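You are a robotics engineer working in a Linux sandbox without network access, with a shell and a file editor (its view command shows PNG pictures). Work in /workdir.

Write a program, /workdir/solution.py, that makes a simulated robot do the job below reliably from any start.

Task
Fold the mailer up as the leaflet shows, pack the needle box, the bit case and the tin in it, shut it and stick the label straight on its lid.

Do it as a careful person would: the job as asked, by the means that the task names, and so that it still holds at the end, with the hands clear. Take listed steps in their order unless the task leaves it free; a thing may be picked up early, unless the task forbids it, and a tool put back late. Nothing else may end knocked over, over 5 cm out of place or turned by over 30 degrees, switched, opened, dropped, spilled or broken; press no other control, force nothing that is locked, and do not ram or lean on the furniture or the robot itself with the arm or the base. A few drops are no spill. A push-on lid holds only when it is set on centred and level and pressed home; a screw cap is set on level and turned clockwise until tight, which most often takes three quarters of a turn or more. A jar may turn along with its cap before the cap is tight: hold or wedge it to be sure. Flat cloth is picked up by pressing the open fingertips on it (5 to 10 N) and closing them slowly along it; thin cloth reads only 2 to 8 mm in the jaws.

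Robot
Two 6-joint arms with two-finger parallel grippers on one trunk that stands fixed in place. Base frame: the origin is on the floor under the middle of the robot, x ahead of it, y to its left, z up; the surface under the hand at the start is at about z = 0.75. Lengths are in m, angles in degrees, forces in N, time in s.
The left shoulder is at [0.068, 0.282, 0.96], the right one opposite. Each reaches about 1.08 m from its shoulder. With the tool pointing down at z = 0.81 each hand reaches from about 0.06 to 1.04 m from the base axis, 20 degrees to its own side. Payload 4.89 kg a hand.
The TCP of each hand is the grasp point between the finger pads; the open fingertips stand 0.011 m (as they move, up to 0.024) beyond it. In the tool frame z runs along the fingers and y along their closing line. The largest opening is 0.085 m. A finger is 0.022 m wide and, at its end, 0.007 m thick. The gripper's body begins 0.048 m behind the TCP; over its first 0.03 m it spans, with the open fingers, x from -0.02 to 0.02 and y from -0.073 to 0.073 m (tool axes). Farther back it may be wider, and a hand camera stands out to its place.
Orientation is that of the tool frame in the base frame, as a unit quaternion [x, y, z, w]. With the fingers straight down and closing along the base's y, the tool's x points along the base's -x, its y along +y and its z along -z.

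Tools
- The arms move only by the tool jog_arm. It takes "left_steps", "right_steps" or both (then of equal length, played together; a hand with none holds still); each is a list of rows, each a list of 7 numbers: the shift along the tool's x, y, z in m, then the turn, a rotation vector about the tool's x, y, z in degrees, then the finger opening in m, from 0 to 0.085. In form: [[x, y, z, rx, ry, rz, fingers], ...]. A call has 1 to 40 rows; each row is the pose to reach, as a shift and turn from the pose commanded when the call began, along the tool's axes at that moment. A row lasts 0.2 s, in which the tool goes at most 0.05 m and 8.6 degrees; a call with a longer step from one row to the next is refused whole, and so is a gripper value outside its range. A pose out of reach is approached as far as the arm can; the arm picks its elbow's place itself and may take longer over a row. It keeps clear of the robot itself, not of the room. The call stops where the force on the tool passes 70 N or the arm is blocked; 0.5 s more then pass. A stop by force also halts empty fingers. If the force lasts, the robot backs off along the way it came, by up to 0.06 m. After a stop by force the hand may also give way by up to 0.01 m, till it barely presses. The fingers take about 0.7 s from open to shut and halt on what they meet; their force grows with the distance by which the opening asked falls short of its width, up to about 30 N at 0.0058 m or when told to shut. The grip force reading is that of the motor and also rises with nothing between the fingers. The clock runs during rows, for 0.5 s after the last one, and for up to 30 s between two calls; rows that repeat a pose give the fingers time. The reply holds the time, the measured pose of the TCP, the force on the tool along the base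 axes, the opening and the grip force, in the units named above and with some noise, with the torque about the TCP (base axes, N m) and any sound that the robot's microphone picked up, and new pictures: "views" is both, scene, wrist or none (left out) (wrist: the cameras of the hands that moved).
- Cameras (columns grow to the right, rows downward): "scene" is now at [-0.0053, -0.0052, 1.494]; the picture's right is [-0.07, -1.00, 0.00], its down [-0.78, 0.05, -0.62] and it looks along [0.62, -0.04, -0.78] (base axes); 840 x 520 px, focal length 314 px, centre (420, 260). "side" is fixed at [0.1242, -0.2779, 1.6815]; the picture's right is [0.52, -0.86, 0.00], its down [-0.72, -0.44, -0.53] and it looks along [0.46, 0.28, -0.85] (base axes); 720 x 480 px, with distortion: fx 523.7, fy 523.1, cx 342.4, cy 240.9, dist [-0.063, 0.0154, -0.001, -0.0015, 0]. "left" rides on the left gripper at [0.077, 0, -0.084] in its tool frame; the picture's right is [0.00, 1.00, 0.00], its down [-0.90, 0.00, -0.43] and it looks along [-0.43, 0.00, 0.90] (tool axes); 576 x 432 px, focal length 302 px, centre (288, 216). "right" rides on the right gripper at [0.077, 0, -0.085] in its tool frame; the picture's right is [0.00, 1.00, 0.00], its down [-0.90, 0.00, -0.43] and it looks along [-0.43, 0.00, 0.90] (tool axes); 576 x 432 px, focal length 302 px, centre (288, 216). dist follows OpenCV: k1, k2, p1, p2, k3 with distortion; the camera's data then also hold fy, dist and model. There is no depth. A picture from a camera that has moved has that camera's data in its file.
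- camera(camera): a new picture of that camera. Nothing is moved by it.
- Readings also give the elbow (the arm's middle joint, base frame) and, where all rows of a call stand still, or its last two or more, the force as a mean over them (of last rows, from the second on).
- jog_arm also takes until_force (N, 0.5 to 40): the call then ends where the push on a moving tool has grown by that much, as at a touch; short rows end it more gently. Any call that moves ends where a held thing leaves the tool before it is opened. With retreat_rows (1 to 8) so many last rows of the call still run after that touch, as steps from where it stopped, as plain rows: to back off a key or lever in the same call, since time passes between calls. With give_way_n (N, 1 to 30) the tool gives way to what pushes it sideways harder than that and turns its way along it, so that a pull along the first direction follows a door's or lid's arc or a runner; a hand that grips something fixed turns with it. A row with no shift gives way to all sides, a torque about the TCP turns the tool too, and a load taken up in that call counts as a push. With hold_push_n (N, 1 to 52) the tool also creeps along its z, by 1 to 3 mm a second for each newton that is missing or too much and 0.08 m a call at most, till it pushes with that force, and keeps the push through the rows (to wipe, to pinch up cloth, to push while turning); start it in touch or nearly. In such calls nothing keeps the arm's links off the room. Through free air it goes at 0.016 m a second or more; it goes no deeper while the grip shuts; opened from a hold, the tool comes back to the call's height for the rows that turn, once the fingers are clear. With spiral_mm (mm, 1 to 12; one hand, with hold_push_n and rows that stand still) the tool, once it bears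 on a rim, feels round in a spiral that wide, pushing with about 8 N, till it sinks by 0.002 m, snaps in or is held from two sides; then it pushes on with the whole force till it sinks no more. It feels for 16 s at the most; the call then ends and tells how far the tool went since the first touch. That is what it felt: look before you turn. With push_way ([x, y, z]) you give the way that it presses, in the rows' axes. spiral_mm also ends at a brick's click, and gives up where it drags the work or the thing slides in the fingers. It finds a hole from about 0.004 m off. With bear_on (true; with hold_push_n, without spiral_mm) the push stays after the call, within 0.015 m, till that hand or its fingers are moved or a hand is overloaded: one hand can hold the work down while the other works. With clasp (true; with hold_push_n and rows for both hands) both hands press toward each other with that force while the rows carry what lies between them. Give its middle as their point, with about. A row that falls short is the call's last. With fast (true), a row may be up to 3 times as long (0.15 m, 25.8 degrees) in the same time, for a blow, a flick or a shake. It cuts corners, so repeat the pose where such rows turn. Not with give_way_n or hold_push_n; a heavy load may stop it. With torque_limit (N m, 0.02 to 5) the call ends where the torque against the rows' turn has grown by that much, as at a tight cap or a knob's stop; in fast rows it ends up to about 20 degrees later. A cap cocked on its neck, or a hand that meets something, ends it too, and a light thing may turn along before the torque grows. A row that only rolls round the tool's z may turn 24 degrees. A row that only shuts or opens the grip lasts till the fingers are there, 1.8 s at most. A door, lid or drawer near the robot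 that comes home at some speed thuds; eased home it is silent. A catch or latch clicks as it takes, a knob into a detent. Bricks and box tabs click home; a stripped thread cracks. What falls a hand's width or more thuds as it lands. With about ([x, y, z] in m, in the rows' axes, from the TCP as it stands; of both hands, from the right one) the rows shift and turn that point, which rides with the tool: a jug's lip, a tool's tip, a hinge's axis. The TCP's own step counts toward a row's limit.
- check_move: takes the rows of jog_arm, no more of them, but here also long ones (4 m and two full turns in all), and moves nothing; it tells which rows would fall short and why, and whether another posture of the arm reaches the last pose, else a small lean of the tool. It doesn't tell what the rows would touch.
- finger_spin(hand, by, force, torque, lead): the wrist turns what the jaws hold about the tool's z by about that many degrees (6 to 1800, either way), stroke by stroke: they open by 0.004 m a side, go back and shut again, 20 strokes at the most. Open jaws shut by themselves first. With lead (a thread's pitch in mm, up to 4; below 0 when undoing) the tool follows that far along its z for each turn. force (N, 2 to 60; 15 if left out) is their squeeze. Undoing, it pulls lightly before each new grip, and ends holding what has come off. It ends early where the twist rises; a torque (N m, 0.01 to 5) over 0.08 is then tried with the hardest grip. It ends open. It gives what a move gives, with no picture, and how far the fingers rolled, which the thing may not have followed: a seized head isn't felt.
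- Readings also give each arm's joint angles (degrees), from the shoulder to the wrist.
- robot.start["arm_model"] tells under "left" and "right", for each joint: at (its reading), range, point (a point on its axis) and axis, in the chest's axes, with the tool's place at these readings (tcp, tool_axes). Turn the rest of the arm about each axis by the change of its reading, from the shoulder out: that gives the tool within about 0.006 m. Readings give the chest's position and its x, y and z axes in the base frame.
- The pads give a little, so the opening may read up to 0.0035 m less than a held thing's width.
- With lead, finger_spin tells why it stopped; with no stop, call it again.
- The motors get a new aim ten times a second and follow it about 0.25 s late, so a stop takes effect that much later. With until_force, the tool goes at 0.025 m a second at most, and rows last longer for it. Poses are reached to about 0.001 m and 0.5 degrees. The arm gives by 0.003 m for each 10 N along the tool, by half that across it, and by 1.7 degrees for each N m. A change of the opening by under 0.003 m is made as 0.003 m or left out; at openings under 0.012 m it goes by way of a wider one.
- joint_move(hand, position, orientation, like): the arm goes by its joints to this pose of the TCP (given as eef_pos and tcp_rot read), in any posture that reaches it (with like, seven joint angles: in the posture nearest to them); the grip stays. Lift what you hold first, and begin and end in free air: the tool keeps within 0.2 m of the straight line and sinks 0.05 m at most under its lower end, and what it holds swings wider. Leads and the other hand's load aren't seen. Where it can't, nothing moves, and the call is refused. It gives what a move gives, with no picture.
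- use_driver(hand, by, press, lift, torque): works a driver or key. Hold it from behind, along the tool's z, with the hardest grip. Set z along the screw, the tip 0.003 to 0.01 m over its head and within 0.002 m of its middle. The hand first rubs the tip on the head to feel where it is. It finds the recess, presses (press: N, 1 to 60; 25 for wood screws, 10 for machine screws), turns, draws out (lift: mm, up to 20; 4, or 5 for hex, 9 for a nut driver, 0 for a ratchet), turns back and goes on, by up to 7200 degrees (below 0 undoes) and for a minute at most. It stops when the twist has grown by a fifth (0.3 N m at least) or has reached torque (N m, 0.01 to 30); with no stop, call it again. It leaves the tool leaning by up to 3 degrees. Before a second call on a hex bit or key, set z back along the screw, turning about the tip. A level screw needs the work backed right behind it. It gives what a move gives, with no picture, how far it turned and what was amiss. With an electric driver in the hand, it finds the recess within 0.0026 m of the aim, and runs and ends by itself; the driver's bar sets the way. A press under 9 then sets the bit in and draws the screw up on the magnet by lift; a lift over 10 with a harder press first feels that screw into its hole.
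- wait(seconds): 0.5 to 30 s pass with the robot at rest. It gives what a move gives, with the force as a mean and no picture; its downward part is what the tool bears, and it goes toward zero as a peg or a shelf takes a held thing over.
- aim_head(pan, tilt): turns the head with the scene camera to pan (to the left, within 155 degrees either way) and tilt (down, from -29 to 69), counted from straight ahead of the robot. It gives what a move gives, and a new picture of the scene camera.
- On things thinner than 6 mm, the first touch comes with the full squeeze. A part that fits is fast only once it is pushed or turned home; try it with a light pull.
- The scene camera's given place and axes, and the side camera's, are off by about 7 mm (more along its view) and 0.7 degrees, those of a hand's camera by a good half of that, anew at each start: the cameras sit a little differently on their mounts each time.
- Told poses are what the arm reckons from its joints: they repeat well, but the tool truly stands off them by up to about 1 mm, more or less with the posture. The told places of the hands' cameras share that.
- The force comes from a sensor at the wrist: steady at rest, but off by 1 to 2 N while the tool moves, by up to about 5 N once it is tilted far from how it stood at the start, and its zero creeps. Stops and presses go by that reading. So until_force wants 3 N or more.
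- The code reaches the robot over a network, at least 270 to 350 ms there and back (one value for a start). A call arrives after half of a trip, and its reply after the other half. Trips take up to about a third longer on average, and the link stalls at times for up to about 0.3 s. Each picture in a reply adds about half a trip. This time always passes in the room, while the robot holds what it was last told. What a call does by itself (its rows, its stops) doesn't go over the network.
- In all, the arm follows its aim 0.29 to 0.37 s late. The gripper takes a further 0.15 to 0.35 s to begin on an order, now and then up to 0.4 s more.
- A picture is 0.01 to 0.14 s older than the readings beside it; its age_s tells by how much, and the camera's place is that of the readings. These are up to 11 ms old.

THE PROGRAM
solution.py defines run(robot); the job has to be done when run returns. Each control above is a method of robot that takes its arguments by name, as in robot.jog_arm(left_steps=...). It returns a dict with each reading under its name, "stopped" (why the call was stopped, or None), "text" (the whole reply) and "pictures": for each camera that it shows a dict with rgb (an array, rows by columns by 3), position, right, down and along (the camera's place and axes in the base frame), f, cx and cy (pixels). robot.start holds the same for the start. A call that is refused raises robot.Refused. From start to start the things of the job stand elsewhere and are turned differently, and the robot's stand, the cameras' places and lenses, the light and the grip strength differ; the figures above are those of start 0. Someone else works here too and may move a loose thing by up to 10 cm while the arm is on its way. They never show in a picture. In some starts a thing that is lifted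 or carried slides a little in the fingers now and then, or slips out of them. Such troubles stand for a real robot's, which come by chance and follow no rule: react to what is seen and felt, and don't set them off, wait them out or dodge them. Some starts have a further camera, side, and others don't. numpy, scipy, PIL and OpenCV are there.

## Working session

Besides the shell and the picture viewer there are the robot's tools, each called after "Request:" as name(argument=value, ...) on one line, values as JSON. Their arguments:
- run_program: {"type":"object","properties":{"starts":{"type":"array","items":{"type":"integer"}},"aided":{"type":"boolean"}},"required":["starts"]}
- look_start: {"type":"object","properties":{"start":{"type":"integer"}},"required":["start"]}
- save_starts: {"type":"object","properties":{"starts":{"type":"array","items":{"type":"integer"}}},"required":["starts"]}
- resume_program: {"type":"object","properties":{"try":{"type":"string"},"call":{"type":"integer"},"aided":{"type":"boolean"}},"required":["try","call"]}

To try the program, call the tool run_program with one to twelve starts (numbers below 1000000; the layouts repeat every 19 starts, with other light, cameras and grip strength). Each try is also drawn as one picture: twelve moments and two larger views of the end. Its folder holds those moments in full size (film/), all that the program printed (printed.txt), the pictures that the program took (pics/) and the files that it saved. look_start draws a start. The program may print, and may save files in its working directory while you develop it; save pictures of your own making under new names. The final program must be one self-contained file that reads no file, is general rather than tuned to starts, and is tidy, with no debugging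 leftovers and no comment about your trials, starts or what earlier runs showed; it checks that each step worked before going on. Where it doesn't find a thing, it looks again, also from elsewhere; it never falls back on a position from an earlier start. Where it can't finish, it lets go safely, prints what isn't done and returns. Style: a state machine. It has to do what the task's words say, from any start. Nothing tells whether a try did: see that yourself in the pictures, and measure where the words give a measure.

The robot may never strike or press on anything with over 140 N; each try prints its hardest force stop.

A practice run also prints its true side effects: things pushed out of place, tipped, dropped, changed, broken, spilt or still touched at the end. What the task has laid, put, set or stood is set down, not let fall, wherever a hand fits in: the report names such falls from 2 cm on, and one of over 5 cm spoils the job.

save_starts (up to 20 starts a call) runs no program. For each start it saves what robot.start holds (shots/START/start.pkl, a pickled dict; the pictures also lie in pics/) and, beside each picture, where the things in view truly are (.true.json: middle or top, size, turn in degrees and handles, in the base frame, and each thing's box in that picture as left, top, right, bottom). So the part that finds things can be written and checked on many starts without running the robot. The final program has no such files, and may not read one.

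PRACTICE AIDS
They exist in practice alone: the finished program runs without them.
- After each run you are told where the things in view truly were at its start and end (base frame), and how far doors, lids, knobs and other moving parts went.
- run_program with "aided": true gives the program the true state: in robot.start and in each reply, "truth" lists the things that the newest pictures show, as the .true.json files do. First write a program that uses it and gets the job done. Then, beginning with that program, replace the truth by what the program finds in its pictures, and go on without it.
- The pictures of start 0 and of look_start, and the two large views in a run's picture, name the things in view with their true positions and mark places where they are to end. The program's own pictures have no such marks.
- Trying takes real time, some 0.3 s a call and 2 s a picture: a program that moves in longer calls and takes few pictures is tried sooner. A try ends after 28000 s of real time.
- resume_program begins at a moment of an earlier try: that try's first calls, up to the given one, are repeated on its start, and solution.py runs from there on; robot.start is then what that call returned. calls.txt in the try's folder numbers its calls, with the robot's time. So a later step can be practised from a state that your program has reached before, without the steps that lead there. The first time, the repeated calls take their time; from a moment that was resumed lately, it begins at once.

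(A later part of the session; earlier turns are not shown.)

View /tmp/m.png

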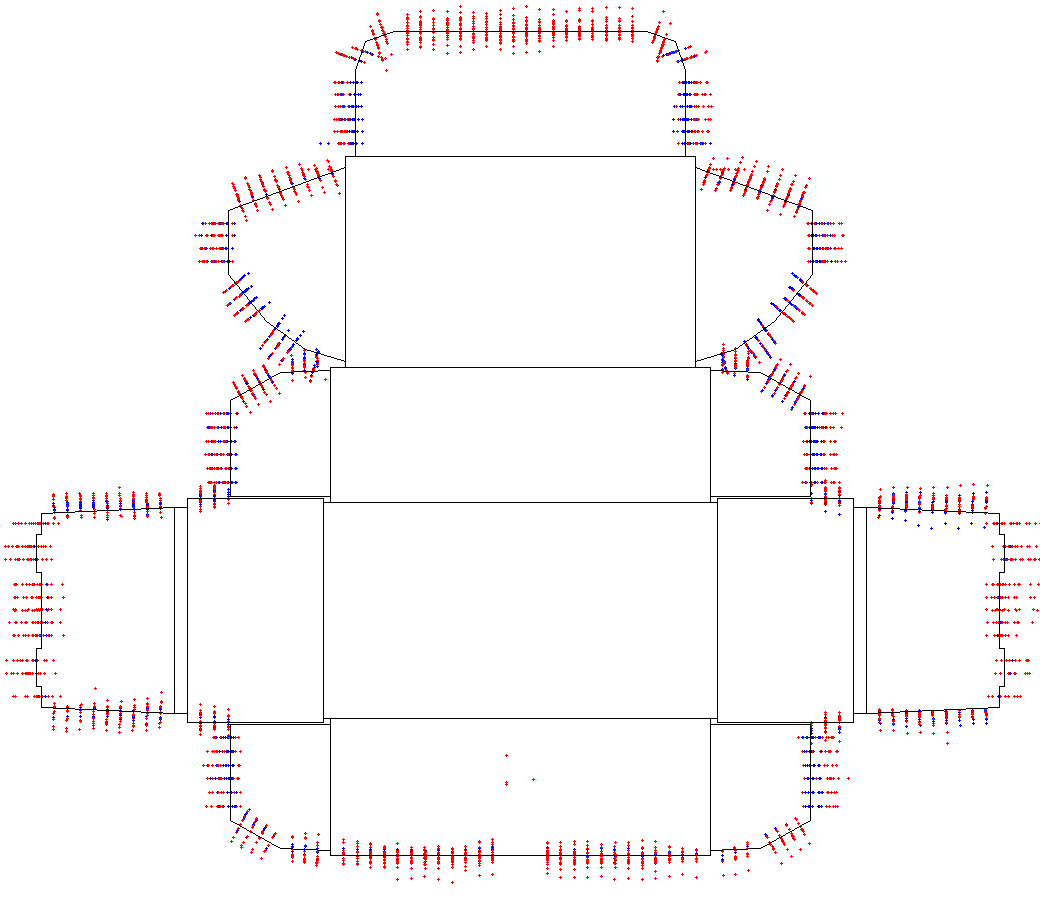

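```bash
cd /workdir && ls && wc -l dev/src/*.py && cat dev/build.sh
```

```text
backup
dev
pics
runs
shots
solution.py
start0
  292 dev/src/a_core.py
  248 dev/src/b_eyes.py
  208 dev/src/c_fold.py
  124 dev/src/d_pack.py
   52 dev/src/e_label.py
   57 dev/src/z_dev.py
  981 total
#!/bin/bash
# dev/build.sh experiment.py : parts + harness + experiment
cd /workdir; cat dev/src/[a-y]_*.py dev/src/z_dev.py "$@" > solution.py; python3 -c "import ast;ast.parse(open('solution.py').read())"; date
```

```bash
cd /workdir && cat dev/src/a_core.py
```

```text
"""Fold a roll-end mailer, pack three things in it, shut it and label it.

Lengths are in mm and angles in degrees, except where a robot call wants metres.
The mailer's frame has its origin under the middle of the base panel, x along the
long side to the right, y toward the lid and z up.
"""
import re
from collections import defaultdict, namedtuple

import cv2
import numpy as np
from scipy import ndimage, optimize
from scipy.spatial.transform import Rotation

X, Y, Z = np.eye(3)
HAND = {-1: "left", 1: "right"}
TABLE = 750.0
CARD = 3.0
PAD = 8.0
OPEN = 85.0

Pose = namedtuple("Pose", "p R gap")


class Trouble(Exception):
    """A step did not work out."""


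# ---------------------------------------------------------------- geometry

def vec(*v):
    return np.array(v, float)


def unit(v):
    return np.asarray(v, float) / np.linalg.norm(v)


def sin(a):
    return np.sin(np.radians(a))


def cos(a):
    return np.cos(np.radians(a))


def turn(axis, angle):
    return Rotation.from_rotvec(unit(axis) * np.radians(angle)).as_matrix()


def angle_between(Ra, Rb):
    return np.degrees(Rotation.from_matrix(Ra.T @ Rb).magnitude())


def wrap(angle, period=360):
    return (angle + period / 2) % period - period / 2


def steps(start, end, size):
    """Even steps from start (left out) to end."""
    return np.linspace(start, end, int(np.ceil(abs(end - start) / size)) + 1)[1:]


def tool_axes(up, cam):
    """Tool frame whose wrist lies toward up and whose camera lies toward cam."""
    z = -unit(up)
    x = unit(cam - z * (cam @ z))
    return np.column_stack([x, np.cross(z, x), z])


def tip_length(gap):
    """How far the fingertips stand beyond the TCP at this opening."""
    return np.sqrt(57.5 ** 2 - (gap / 2 - 5.7) ** 2) - 33.0


class Place:
    """A frame that lies on the table."""

    def __init__(self, x, y, yaw, z=TABLE):
        self.origin, self.yaw, self.R = vec(x, y, z), yaw, turn(Z, yaw)

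    def world(self, p):
        return np.asarray(p, float) @ self.R.T + self.origin

    def local(self, p):
        return (np.asarray(p, float) - self.origin) @ self.R

    def pose(self, tip, up, cam, gap=0.0, width=None):
        """Hand pose with the middle of the fingertips at tip; width is what the jaws really span."""
        R = self.R @ tool_axes(np.asarray(up, float), np.asarray(cam, float))
        return Pose(self.world(tip) - R[:, 2] * tip_length(gap if width is None else width), R, gap)


class Panel:
    """A panel's middle plane: o on its hinge, u outward from it, e along it, n the way it folds."""

    def __init__(self, o, u, e, n):
        self.o, self.u, self.e, self.n = o, u, e, n

    def folded(self, a):
        return Panel(self.o, cos(a) * self.u + sin(a) * self.n, self.e, cos(a) * self.n - sin(a) * self.u)

    def beyond(self, r):
        return Panel(self.o + r * self.u, self.u, self.e, self.n)

    def beside(self, t):
        return Panel(self.o + t * self.e, np.sign(t) * self.e, self.u, self.n)

    def at(self, r, t=0.0, h=0.0):
        return self.o + r * self.u + t * self.e + h * self.n


EAR, INNER, WING, FLAP, LID, WALL = 49.0, 66.4, 58.5, 62.5, 105.4, 68.5


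def long_wall(end, a):
    """The back (end = 1) or front (end = -1) wall."""
    return Panel(vec(0, 54 * end, CARD / 2), end * Y, X, Z).folded(a)


def ear(side, end, wall, a):
    return long_wall(end, wall).beside(95 * side).folded(a)


def outer_wall(side, a):
    return Panel(vec(98.3 * side, 0, CARD / 2), side * X, Y, Z).folded(a)


def inner_wall(side, outer, roll):
    return outer_wall(side, outer).beyond(68.1).folded(roll / 2).beyond(6.7).folded(roll / 2)


def lid(a, wall=90):
    return long_wall(1, wall).beyond(67.6).folded(a)


def wing(side, a, lid_angle=0):
    return lid(lid_angle).beside(87.5 * side).folded(a)


def flap(a, lid_angle=0):
    return lid(lid_angle).beyond(LID).folded(a)


# ---------------------------------------------------------------- arms

def wrist_of(side, p, R):
    """Arm's stretch (shoulder to wrist), the wrist's bend and its roll for a tool pose."""
    z = R[:, 2]
    d = p - 242 * z - vec(60, -420 * side, 960)
    azimuth = np.degrees(np.arctan2(d[1], d[0]) - side * np.arcsin(min(1, 134 / np.hypot(d[0], d[1]))))
    normal = vec(-sin(azimuth), cos(azimuth), 0)
    axis = unit(np.cross(z, normal))
    stretch = np.linalg.norm(d - 100 * axis - 134 * side * normal)
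    bend = np.degrees(np.arccos(np.clip(side * z @ normal, -1, 1)))
    roll = np.degrees(np.arctan2(np.cross(R[:, 0], axis) @ z, -axis @ R[:, 0]))
    return stretch, bend, roll


class Arms:
    """Keeps the commanded poses and turns paths of poses into jog_arm calls. Hands are -1 (left) and 1."""

    def __init__(self, robot):
        self.robot, self.reply = robot, robot.start
        self.aim = {side: self.measured(side) for side in HAND}
        self.bearing, self.clicks = set(), 0

    def measured(self, side):
        name = HAND[side]
        return Pose(1000 * np.array(self.reply[name + "_eef_pos"]),
                    Rotation.from_quat(self.reply[name + "_tcp_rot"]).as_matrix(), self.opening(side))

    def opening(self, side):
        return float(np.clip(1000 * self.reply[HAND[side] + "_finger_gap"], 0, OPEN))

    def force(self, side):
        return np.array(self.reply[HAND[side] + "_contact_force"])

    def tip(self, side):
        pose = self.measured(side)
        return pose.p + pose.R[:, 2] * tip_length(pose.gap)

    def resync(self, side):
        self.aim[side] = self.measured(side)._replace(gap=self.aim[side].gap)

    def rows(self, side, poses, speed, spin):
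        """Fill in the rows between the poses; the wrist rolls within its range, not by the short way."""
        out, a = [], self.aim[side]
        for b in poses:
            swing = np.cross(a.R[:, 2], b.R[:, 2])
            tilt = np.degrees(np.arctan2(np.linalg.norm(swing), a.R[:, 2] @ b.R[:, 2]))
            swing = swing if tilt > 1e-6 else X
            rest = (turn(swing, tilt) @ a.R).T @ b.R
            roll = np.degrees(np.arctan2(rest[1, 0], rest[0, 0]))
            wanted = wrist_of(side, b.p, b.R)[2] - wrist_of(side, a.p, a.R)[2]
            if abs(roll) > 20:
                roll += 360 * round((wanted - roll) / 360)
            n = int(max(1, np.ceil(np.linalg.norm(b.p - a.p) / speed), np.ceil(np.hypot(tilt, roll) / spin)))
            for t in np.arange(1, n + 1) / n:
                out.append(Pose(a.p + t * (b.p - a.p), turn(swing, t * tilt) @ a.R @ turn(Z, t * roll), b.gap))
            a = b
        return out

    def move(self, paths, speed=45.0, spin=8.3, views="none", holding=False, **options):
        """Play the paths (hand -> poses); speed and spin are per row. Returns why it stopped, or None."""
        for _ in range(12):
            rows = {side: self.rows(side, poses, speed, spin) for side, poses in paths.items()}
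            count = max(map(len, rows.values()))
            rows = {side: r + [r[-1]] * (count - len(r)) for side, r in rows.items()}
            done = min(count, 40)
            for side, poses in rows.items():
                a = self.aim[side]
                options[HAND[side] + "_steps"] = [
                    [*(a.R.T @ (b.p - a.p) / 1000).tolist(),
                     *np.degrees(Rotation.from_matrix(a.R.T @ b.R).as_rotvec()).tolist(), float(b.gap) / 1000]
                    for b in poses[:done]]
            self.reply = self.robot.jog_arm(views=views if done == count else "none", **options)
            self.listen()
            stopped = self.reply["stopped"]
            row = re.search(r"row (\d+)", stopped or "")
            reached = min(int(row.group(1)), done) if row else done
            for side, poses in rows.items():
                self.aim[side] = poses[reached - 1]
                if stopped or self.lag(side) > 20:
                    self.resync(side)
            brushed = stopped and "left the tool" in stopped and not holding
            if not brushed and (stopped or done == count):
                break
            paths = {side: poses[reached - bool(brushed):] for side, poses in rows.items()}
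        return stopped

    def lag(self, side):
        pose, aim = self.measured(side), self.aim[side]
        return max(np.linalg.norm(pose.p - aim.p), 2 * angle_between(pose.R, aim.R))

    def go(self, side, *poses, **options):
        """A move of one hand that has to run to its end."""
        self.both({side: poses}, **options)

    def both(self, paths, **options):
        stopped = self.move(paths, **options)
        if stopped:
            raise Trouble(stopped)

    def arrive(self, side, *poses, **options):
        """A move that ends in free air, exactly at its last pose."""
        self.go(side, *poses, **options)
        if self.lag(side) > 1.5:
            self.resync(side)
        if np.linalg.norm(self.aim[side].p - poses[-1].p) > 1e-6:
            self.go(side, poses[-1], **options)
            if self.lag(side) > 4 or np.linalg.norm(self.aim[side].p - poses[-1].p) > 1e-6:
                raise Trouble(f"the {HAND[side]} hand does not get to its place")

    def shifted(self, side, shift, gap=None):
        a = self.aim[side]
        return Pose(a.p + shift, a.R, a.gap if gap is None else gap)

    def backed(self, side, distance, gap=None):
        return self.shifted(side, -distance * self.aim[side].R[:, 2], gap)

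    def grip(self, side, gap):
        self.go(side, self.aim[side]._replace(gap=gap))
        return self.opening(side)

    def touch(self, side, depth, force=3.0):
        """Go down till the hand meets something; returns whether it did."""
        return bool(self.move({side: [self.shifted(side, -depth * Z)]}, speed=1.2, until_force=force))

    def bear(self, side, force):
        """Press down and keep pressing."""
        down = self.aim[side].R.T @ -Z
        self.bearing.add(side)
        self.go(side, *[self.aim[side]] * 6, hold_push_n=force, bear_on=True, push_way=down.tolist())
        self.resync(side)
        if self.force(side)[2] < force / 2:
            raise Trouble("the holding hand finds nothing to press on")

    def unbear(self, side):
        if side in self.bearing:
            self.bearing.remove(side)
            self.resync(side)
            self.move({side: [self.shifted(side, 28 * Z)]})
            self.resync(side)

    def wait(self, seconds):
        self.reply = self.robot.wait(seconds=seconds)
        self.listen()

    def listen(self):
        self.clicks += str(self.reply.get("heard")).count("click")
```

```bash
cd /workdir && cat dev/src/b_eyes.py
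```

```text
# ---------------------------------------------------------------- seeing

def mirrored(*half):
    return [(r, -t) for r, t in half] + list(half[::-1])


def strip(length, half):
    return mirrored((0, half), (length, half))


def panels_of(angles):
    """The mailer's panels with their outlines, for these crease angles; creases left out are flat."""
    a = defaultdict(float, angles)
    cover = lid(a["lid"], a["wall", 1])
    parts = [(Panel(vec(-98.3, 0, CARD / 2), X, Y, Z), strip(196.6, 54)),
             (long_wall(-1, a["wall", -1]), strip(WALL, 95)), (long_wall(1, a["wall", 1]), strip(67.6, 95)),
             (cover, strip(LID, 87.5)),
             (cover.beyond(LID).folded(a["flap"]), mirrored((0, 82.5), (43, 82.5), (57.5, 77.5), (FLAP, 63)))]
    for side in HAND:
        outer, roll = a["outer", side], a["roll", side]
        parts += [(ear(side, end, a["wall", end], a["ear", side, end]), [(0, 3), (50, 3), (50, 51), (25, 65), (0, 66)])
                  for end in (-1, 1)]
        parts += [(outer_wall(side, outer), strip(68.1, 56)),
                  (outer_wall(side, outer).beyond(68.1).folded(roll / 2), strip(6.7, 51.5)),
                  (inner_wall(side, outer, roll),
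                   mirrored((0, 51.6), (INNER, 48.3), (INNER, 38), (69, 38), (69, 19), (INNER, 19))),
                  (cover.beside(87.5 * side).folded(a["wing", side]),
                   [(0, 3), (20, 8.7), (39.5, 23), (WING, 46.4), (WING, 78.2), (0, 99.8)])]
    return parts


class Shape:
    """The mailer in one state of folding: its faces, and points along their edges."""

    def __init__(self, angles):
        self.faces, edges = [], []
        for panel, outline in panels_of(angles):
            corners = np.array([panel.at(r, t) for r, t in outline])
            skin = CARD / 2 * panel.n
            self.faces += [corners + skin, corners - skin]
            for a, b in zip(corners, np.roll(corners, -1, 0)):
                n = int(np.linalg.norm(b - a) / 7)
                edges += [(a + (b - a) * (i + 1) / (n + 1), unit(b - a), skin) for i in range(n)]
        self.points, self.tangents, self.skins = np.array(edges).transpose(1, 0, 2)


def sample(image, uv):
    uv = np.clip(uv, -9, 9999).astype(np.float32)
    return cv2.remap(image.astype(np.float32), uv[..., 0], uv[..., 1], cv2.INTER_LINEAR)


def disc(radius):
    return cv2.getStructuringElement(cv2.MORPH_ELLIPSE, (2 * int(radius) + 1,) * 2)


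def filled(size, polygons):
    mask = np.zeros(size, np.uint8)
    for polygon in polygons:
        cv2.fillPoly(mask, [np.round(8 * np.clip(polygon, -3000, 3000)).astype(np.int32)], 1, shift=3)
    return mask


class Chart:
    """A square grid on a level plane; its columns run along x and its rows along y."""

    def __init__(self, centre, half, cell, z=TABLE):
        n = int(half / cell)
        self.cell, self.z, self.corner, self.size = cell, z, np.array(centre[:2]) - n * cell, (2 * n + 1,) * 2
        self.points = self.point(np.indices(self.size)[::-1].transpose(1, 2, 0))

    def point(self, uv):
        xy = self.corner + self.cell * np.asarray(uv, float)
        return np.concatenate([xy, np.full((*xy.shape[:-1], 1), self.z)], -1)

    def index(self, points):
        return (points[..., :2] - self.corner) / self.cell


class View:
    """One picture. Its colours are taken against the table's green: warm and cool are 0 there.

    mounts holds each camera's error: its shift, its turn, and the pixels by which it swells the card.
    """

    def __init__(self, name, picture, mounts):
        self.name, self.mounts = name, mounts
        self.position = 1000 * np.array(picture["position"])
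        self.axes = np.column_stack([picture[k] for k in ("right", "down", "along")])
        self.f, self.centre = picture["f"], vec(picture["cx"], picture["cy"]) - 0.5
        rgb = cv2.GaussianBlur(np.asarray(picture["rgb"], np.float32), (0, 0), 0.7) + 4
        warm, cool = np.log(rgb[..., 0] / rgb[..., 1]), np.log(rgb[..., 2] / rgb[..., 1])
        green = (warm < -0.25) & (cool < 0.05) & (cool > -0.45) & (rgb[..., 1] > 40)
        base = np.median(rgb[green], 0) if green.mean() > 0.01 else vec(80, 132, 113)
        self.warm, self.cool = warm - np.log(base[0] / base[1]), cool - np.log(base[2] / base[1])
        self.light = rgb[..., 2] / base[2]
        self.table = (abs(self.warm) < 0.22) & (abs(self.cool) < 0.14)
        self.card = (abs(self.warm - 0.78) < 0.26) & (abs(self.cool + 0.36) < 0.32)

    def camera(self, mount=None):
        mount = self.mounts[self.name] if mount is None else mount
        return self.position + self.axes @ mount[:3], self.axes @ Rotation.from_rotvec(np.radians(mount[3:6])).as_matrix()

    def project(self, points, mount=None):
        position, axes = self.camera(mount)
        d = (points - position) @ axes
        return self.centre + self.f * d[..., :2] / np.maximum(d[..., 2:], 5)

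    def scale(self, place):
        """Pixels to the mm there."""
        return self.f / np.linalg.norm(self.position - place.origin)

    def onto(self, chart, image):
        return sample(image, self.project(chart.points))

    def shadow(self, points, z=TABLE):
        """Where the points seem to lie on a level plane."""
        position = self.camera()[0]
        return position + (points - position) * (z - position[2]) / (points[..., 2:] - position[2])

    def silhouette(self, shape, place):
        return filled(self.warm.shape, [self.project(place.world(face)) for face in shape.faces])

    def edges(self, shape, place, reach):
        """Match the shape's outline with steps from card to table within reach (mm).

        Returns the matched points, their outward normals and where they were found, all but the
        first in the picture, and the share of the outline in plain view that was matched.
        """
        mask, uv = self.silhouette(shape, place), self.project(place.world(shape.points))
        along = self.project(place.world(shape.points + shape.tangents)) - uv
        scale = np.linalg.norm(along, axis=1, keepdims=True) + 1e-9
        normal = along[:, ::-1] * vec(1, -1) / scale
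        facing = np.round(sample(mask, (uv - 4 * normal)[None]) - sample(mask, (uv + 4 * normal)[None]))[0]
        normal *= facing[:, None]
        outward = np.sign(((self.project(place.world(shape.points + shape.skins)) - uv) * normal).sum(1, keepdims=True))
        points = shape.points + outward * shape.skins
        uv = self.project(place.world(points))
        span = max(2.0, reach * self.scale(place))
        offsets = np.arange(-span - 3, span + 3.5, 0.5)
        line = uv[:, None] + offsets[:, None] * normal[:, None]
        warm, card, table = sample(self.warm, line) - 0.33, sample(self.card, line) > 0.5, sample(self.table, line) > 0.5
        step = (warm[:, 6:-7] > 0) & (warm[:, 7:-6] <= 0) & card[:, :-13] & table[:, 13:]
        rows, best = np.arange(len(uv)), np.argmin(abs(offsets[6:-7]) + 999 * ~step, 1)
        found = step[rows, best] & (facing != 0)
        before, after = warm[rows, best + 6], warm[rows, best + 7]
        where = uv + (offsets[best + 6] + 0.5 * before / np.maximum(before - after, 1e-6))[:, None] * normal
        plain = (facing != 0) & (table[:, 0] | table[:, -1]) & (card | table)[:, 0] & (card | table)[:, -1]
        return points[found], normal[found], where[found], found.sum() / max(1, (found | plain).sum())


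def search_mailer(view, shape, place, span, yaws):
    """The best place for the shape within span of a first guess, among these yaws."""
    wide, near = Chart(place.origin, 440 + span, 5), Chart(place.origin, 440, 5)
    image, best = view.onto(wide, view.card) - view.onto(wide, view.table), (-np.inf, place)
    for yaw in yaws:
        turned = Place(*place.origin[:2], yaw)
        mask = filled(near.size, [near.index(view.shadow(turned.world(face))) for face in shape.faces])
        scores = cv2.matchTemplate(image, 2 * mask.astype(np.float32) - cv2.dilate(mask, disc(5)), cv2.TM_CCORR)
        _, score, _, at = cv2.minMaxLoc(scores)
        if score > best[0]:
            best = score, Place(*wide.point(np.add(at, near.size[0] // 2))[:2], yaw)
    return best[1]


def fit_mailer(views, shape, place, reaches=(16, 8, 4), calibrate=False):
    """Fit the mailer's place, and if asked the cameras' mounts, to its outline in the views.

    Returns the place and the share of the outline that bears it out.
    """
    mounts = views[0].mounts
    names = sorted({view.name for view in views}) if calibrate else []
    spread = np.ravel([(2 if name == "scene" else 1) * vec(4, 4, 5, 0.4, 0.4, 0.4, 0.5) for name in names])
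    for reach in reaches:
        matches = [view.edges(shape, place, reach) for view in views]
        counts = [len(match[0]) for match in matches]
        if sum(counts) < 20:
            return place, 0.0

        def misses(x):
            trial, tried = Place(*x[:3]), {**mounts, **dict(zip(names, x[3:].reshape(-1, 7)))}
            out = [(x[:3] - start[:3]) / 50, x[3:] / spread]
            for view, (points, normal, where, _) in zip(views, matches):
                mount = tried[view.name]
                miss = ((view.project(trial.world(points), mount) - where) * normal).sum(1) + mount[6]
                out.append(miss / np.hypot(0.5, 0.06 * points[:, 2] * view.scale(place)))
            return np.concatenate(out)

        start = np.concatenate([place.origin[:2], [place.yaw], *[mounts[name] for name in names]])
        x = optimize.least_squares(misses, start, loss="cauchy", f_scale=reach / 3, x_scale="jac", max_nfev=20).x
        place = Place(*x[:3])
        mounts.update(zip(names, x[3:].reshape(-1, 7)))
    return place, float(np.average([match[3] for match in matches], weights=counts))


def likeness(views, place, after, before):
    """Where two shapes differ in the views, the share of the pixels that speak for the first."""
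    votes = np.zeros(2)
    for view in views:
        masks = view.silhouette(after, place), view.silhouette(before, place)
        for i in (0, 1):
            only = cv2.erode(masks[i] & ~masks[1 - i], disc(2)) > 0
            votes[i] += (view.card & only).sum()
            votes[1 - i] += (view.table & only).sum()
    return (votes[0] + 10) / (votes.sum() + 20)


Item = namedtuple("Item", "name length width height colour")
NEEDLES = Item("needle box", 78, 44, 18, lambda view: (view.cool > 0.3) & (view.warm < 0.45))
BITS = Item("bit case", 72, 36, 17, lambda view: (view.cool < -0.6) & (abs(view.warm - 0.75) < 0.35))
TIN = Item("tin", 51, 51, 17, lambda view: (view.warm > 1.1) & (view.cool > -0.35))
Sight = namedtuple("Sight", "place length width")


def blobs(chart, mask):
    """The least rectangle round each patch of a mask; the place's x runs along its length."""
    for contour in cv2.findContours(mask.astype(np.uint8), cv2.RETR_EXTERNAL, cv2.CHAIN_APPROX_NONE)[0]:
        centre, (a, b), yaw = cv2.minAreaRect(contour)
        place = Place(*chart.point(centre)[:2], wrap(yaw + 90 * (b > a), 180), chart.z)
        yield Sight(place, (max(a, b) + 1) * chart.cell, (min(a, b) + 1) * chart.cell)


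def find_item(view, item, centre, span, floor=TABLE):
    """The patch of the item's colour and size within span of centre, or None."""
    chart = Chart(centre, span + 50, 2 if view.name == "scene" else 0.8, floor + item.height / 2)
    mask = (view.onto(chart, item.colour(view)) > 0.5).astype(np.uint8)
    mask = cv2.morphologyEx(mask, cv2.MORPH_CLOSE, disc(7 / chart.cell))
    mask = cv2.morphologyEx(ndimage.binary_fill_holes(mask).astype(np.uint8), cv2.MORPH_OPEN, disc(4 / chart.cell))

    def misfit(sight):
        return np.hypot(sight.length - item.length - 4, sight.width - item.width - 4)

    sight = min(blobs(chart, mask), key=misfit, default=None)
    return sight if sight and misfit(sight) < 28 else None


def find_label(view, centre, span, z):
    """The white rectangle of the label's size within span of centre, or None."""
    chart = Chart(centre, span + 60, 2 if view.name == "scene" else 0.6, z)
    white = (view.light > 1.3) & (abs(view.warm - 0.48) < 0.16) & (abs(view.cool - 0.12) < 0.16)
    mask = cv2.morphologyEx((view.onto(chart, white) > 0.5).astype(np.uint8), cv2.MORPH_CLOSE, disc(5 / chart.cell))
    mask = cv2.morphologyEx(ndimage.binary_fill_holes(mask).astype(np.uint8), cv2.MORPH_OPEN, disc(6 / chart.cell))

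    def misfit(sight):
        return np.hypot(sight.length - 90, sight.width - 44)

    sight = min(blobs(chart, mask), key=misfit, default=None)
    return sight and misfit(sight) < 14 and Place(*sight.place.origin[:2], wrap(sight.place.yaw + 90, 180) - 90, z) or None
```

```bash
cd /workdir && cat dev/src/c_fold.py
```

```text
# ---------------------------------------------------------------- folding

class Folder:
    """The hand work on the mailer, all in the frame self.box."""

    def __init__(self, arms):
        self.arms, self.box = arms, None

    def rest_pose(self, side):
        return self.box.pose(vec(225 * side, -10, 190), vec(0.35 * side, 0, 1), -Y, self.arms.aim[side].gap)

    def retire(self, *sides):
        """Lift the hands out of the work and take them to their own sides."""
        paths = {}
        for side in sides:
            self.arms.unbear(side)
            height = self.box.local(self.arms.aim[side].p)[2]
            paths[side] = [self.arms.shifted(side, max(0, 135 - height) * Z), self.rest_pose(side)]
        self.arms.both(paths)

    def hold(self, side, spot, up, cam, gap, force=40, height=CARD):
        """Press the mailer to the table with the fingertips."""
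        low = height + 4 + 11 * np.hypot(*unit(up)[:2])
        self.arms.arrive(side, *[self.box.pose(vec(*spot, z), up, cam, gap) for z in (120, low + 12, low)])
        self.arms.bear(side, force)

    def drag(self, path):
        """Press on both ends of the base and slide the blank through these places."""
        arms = self.arms

        def poses(place, z):
            return {side: place.pose(vec(85 * side, 0, z), vec(0.12 * side, 0, 1), -Y, 30) for side in HAND}

        arms.both({side: [poses(self.box, z)[side] for z in (110, 22, 6)] for side in HAND})
        arms.both({side: [arms.aim[side]] * 6 + [poses(place, 6)[side] for place in path] for side in HAND},
                  speed=16, spin=3, hold_push_n=9)
        self.box = path[-1]
        self.note("dragged", 1)
        arms.bearing.update(HAND)
        self.retire(*HAND)

    def hold_inside(self, side):
        self.hold(side, (41 * side, -5), Z, side * X - Y, 20)

    def pinch_pose(self, panel, r, t, slant, cam, gap=0.0, place=None):
        """Jaws on both faces of a panel, their tips at (r, t), the hand slanted in its plane."""
        up = cos(slant) * panel.u + sin(slant) * panel.e
        across = cam * (cos(slant) * panel.e - sin(slant) * panel.u)
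        return (place or self.box).pose(panel.at(r, t), up, across, gap, max(gap, CARD))

    def push_pose(self, panel, r, t, up, cam):
        """Shut fingertips against the outer face of a panel."""
        R = tool_axes(up, cam)
        reach = 11 * abs(panel.n @ R[:, 0]) + 6.5 * abs(panel.n @ R[:, 1])
        return self.box.pose(panel.at(r, t, -CARD / 2 - reach), up, cam)

    def pry(self, side, panel_at, length, t, cam, top=96):
        """Raise a flat panel by pressing the back of the fingers on its edge and following its arc."""
        arms, flat = self.arms, panel_at(0)

        def against(a, squeeze, floor):
            return self.box.pose(panel_at(a).at(length - squeeze, t, -CARD / 2) + 5.3 * flat.u + floor * Z, Z, cam)

        arms.arrive(side, against(0, -5, 100), against(0, -5, 14), against(0, -5, 3))
        if not arms.touch(side, 9):
            raise Trouble("no table under the fingers")
        floor = self.box.local(arms.tip(side))[2] - 0.2
        arc = [against(0, s, floor) for s in (-1, 1, 3, 5, 5)]
        arc += [against(a, np.interp(a, (0, 15, 38, 62), (5, 6, 6, 2)), floor - np.interp(a, (38, 62, 90), (0, 4, 12)))
                for a in (1, 2.5, 4.5, *steps(4.5, 50, 3.5), *steps(50, top, 6))]
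        arms.go(side, *arc, *[arc[-1]] * 4)
        self.note("pried", side)
        arms.go(side, arms.shifted(side, self.box.R @ (length * flat.u - 8 * Z)), speed=15)
        self.note("let go", side)

    def seize(self, side, pose, wide, overlap):
        """Slip the jaws over a free panel and shut them; pose(gap) is where they are to hold it."""
        arms = self.arms

        def short(distance, gap):
            there = pose(gap)
            return there._replace(p=there.p - distance * there.R[:, 2])

        arms.arrive(side, short(overlap + 16, wide))
        arms.go(side, short(3, wide), until_force=10)
        arms.go(side, *[short(3, 12)] * 4, pose(12), pose(0))
        if not 1.0 < arms.grip(side, 0) < 6:
            raise Trouble("the panel is not between the jaws")
        self.note("seized", side)

    def raise_wall(self, side, end):
        """Take a long wall by an ear and fold it far over, so that it springs back to upright."""
        arms = self.arms
        self.hold(-side, (-10 * side, 82 * end), Z - 0.45 * side * X, -side * X, 24)
        self.pry(side, lambda a: ear(side, end, 0, a), EAR, 27, -Y)

        def pose(a, gap=0.0):
            bent = np.interp(a, (0, 30, 90, 127, 150), (48, 36, 0, -14, -32))
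            return self.pinch_pose(ear(side, end, a, bent), 18, 26, 30, 1, gap)

        self.seize(side, lambda gap: pose(0, gap), 36, 40)
        self.retire(-side)
        for a0, a1 in ((0, 30), (30, 90), (90, 130), (130, 151)):
            arms.go(side, *map(pose, steps(a0, a1, 6)))
            self.note(f"wall {a1}", side)
        arms.wait(8)
        self.note("waited", side)
        arms.go(side, *map(pose, steps(151, 88, 7)))
        arms.go(side, pose(88, 30), *[pose(88, 30)] * 2)
        arms.go(side, arms.backed(side, 55))
        self.retire(side)
        self.note("wall done", side)

    def fold_ear(self, side, end):
        """Sweep an ear round against its wall with a low fingertip; it springs back to square."""
        def pose(a):
            up = vec(0.77 * side, 0.3 * end * min(0, cos(a + 20)), 0.62)
            return self.push_pose(ear(side, end, 88, a), 35, 17, up, -Y)

        arms = self.arms
        first = pose(-42)
        arms.arrive(side, first._replace(p=first.p + self.box.R @ vec(50 * side, 0, 70)), first)
        for a0, a1 in ((-42, 45), (45, 100), (100, 140), (140, 168)):
            arms.go(side, *map(pose, steps(a0, a1, 9)))
            self.note(f"ear {a1}", side)
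        arms.wait(3)
        arms.go(side, *map(pose, steps(168, 60, 14)))
        arms.go(side, arms.shifted(side, self.box.R @ vec(45 * side, 0, 85)))
        self.note("ear done", side)

    def square_wall(self, side, end):
        """Draw a long wall upright by its folded ear, till the ear stands on the base."""
        arms = self.arms

        def pose(a, gap=0.0):
            return self.pinch_pose(ear(side, end, a, 90), 28, 46, 78 - 16 * end, -end, gap)

        self.seize(side, lambda gap: pose(80, gap), 26, 24)
        arms.move({side: [pose(a) for a in steps(80, 93, 1.3)]}, until_force=5)
        self.note("drawn", side)
        arms.grip(side, 22)
        arms.go(side, arms.backed(side, 42))
        self.note("squared", side)

    def raise_side(self, side):
        """Crease the foot of a side wall; it is left leaning outward."""
        arms = self.arms
        self.pry(side, lambda a: inner_wall(side, 0, a), INNER, 0, -Y)

        def pose(outer, roll, gap=0.0):
            return self.pinch_pose(inner_wall(side, outer, roll), 38, 0, 0, -1, gap)

        self.seize(side, lambda gap: pose(0, 48, gap), 46, 31)
        arms.go(side, *[pose(a, np.interp(a, (0, 30, 80), (48, 22, 8))) for a in steps(0, 80, 6)])
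        self.note("side up", side)
        arms.go(side, *[pose(a, np.interp(a, (40, 80), (22, 8))) for a in steps(80, 42, 8)], *[pose(42, 22, 36)] * 3)
        arms.go(side, arms.backed(side, 45))
        self.note("side let go", side)

    def roll_side(self, side):
        """One finger rolls the inner wall over the ears, the other backs the outer wall; then both squeeze."""
        arms = self.arms

        def pose(outer, roll, lean, gap=None, off=0.0):
            panel = inner_wall(side, outer, roll)
            up, across = sin(lean) * side * X + cos(lean) * Z, cos(lean) * side * X - sin(lean) * Z
            finger = panel.at(45, 0, -CARD / 2 - PAD / 2 * abs(panel.n @ across) - off)
            if gap is None:
                gap = (99.8 + np.interp(roll, (90, 125), (6, 0)) - side * finger[0]) / cos(lean) - PAD / 2
            return self.box.pose(finger + (gap + PAD) / 2 * across, up, -Y, gap)

        start = pose(42, 22, 42, 0, 22)
        arms.arrive(side, start._replace(p=start.p + self.box.R @ vec(25 * side, 0, 30)), start)
        path = [pose(a, np.interp(a, (42, 90), (22, 40)), np.interp(a, (42, 90), (42, 22)), np.interp(a, (50, 90), (0, 56)))
                for a in steps(37, 90, 4)]
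        arms.go(side, *path)
        self.note("outer up", side)
        arms.go(side, *[pose(90, b, 20, 60) for b in steps(40, 85, 6)])
        self.note("rolled 85", side)
        for b0, b1 in ((85, 120), (120, 150), (150, 175)):
            arms.go(side, *[pose(90, b, np.interp(b, (100, 170), (20, 0))) for b in steps(b0, b1, 5)])
            self.note(f"rolled {b1}", side)

    def seat_tabs(self, side):
        """The inner fingertip edges the tabs toward their slots; after each bit the palm presses the wall's top."""
        arms = self.arms

        def pose(x, z):
            return self.box.pose(vec(x * side, 30, z), vec(min(0, 95.5 - x) * side, -36, 68), -Y, 16)

        before = arms.clicks
        arms.go(side, pose(94, 26), pose(94, 18), speed=8, spin=5)
        for x in np.arange(95.0, 103.0, 0.7):
            arms.go(side, *[pose(x, 18)] * 3, pose(x, 10), *[pose(x, 2)] * 3)
            self.note(f"peck {x:.1f}", side)
            if arms.clicks > before:
                break
        arms.go(side, *[pose(95, 20)] * 2, speed=8)
        self.note("eased", side)
        arms.grip(side, 30)
        arms.go(side, arms.backed(side, 80))
        self.note("side done", side)
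        return arms.clicks > before

    def note(self, text, side):
        pass
```

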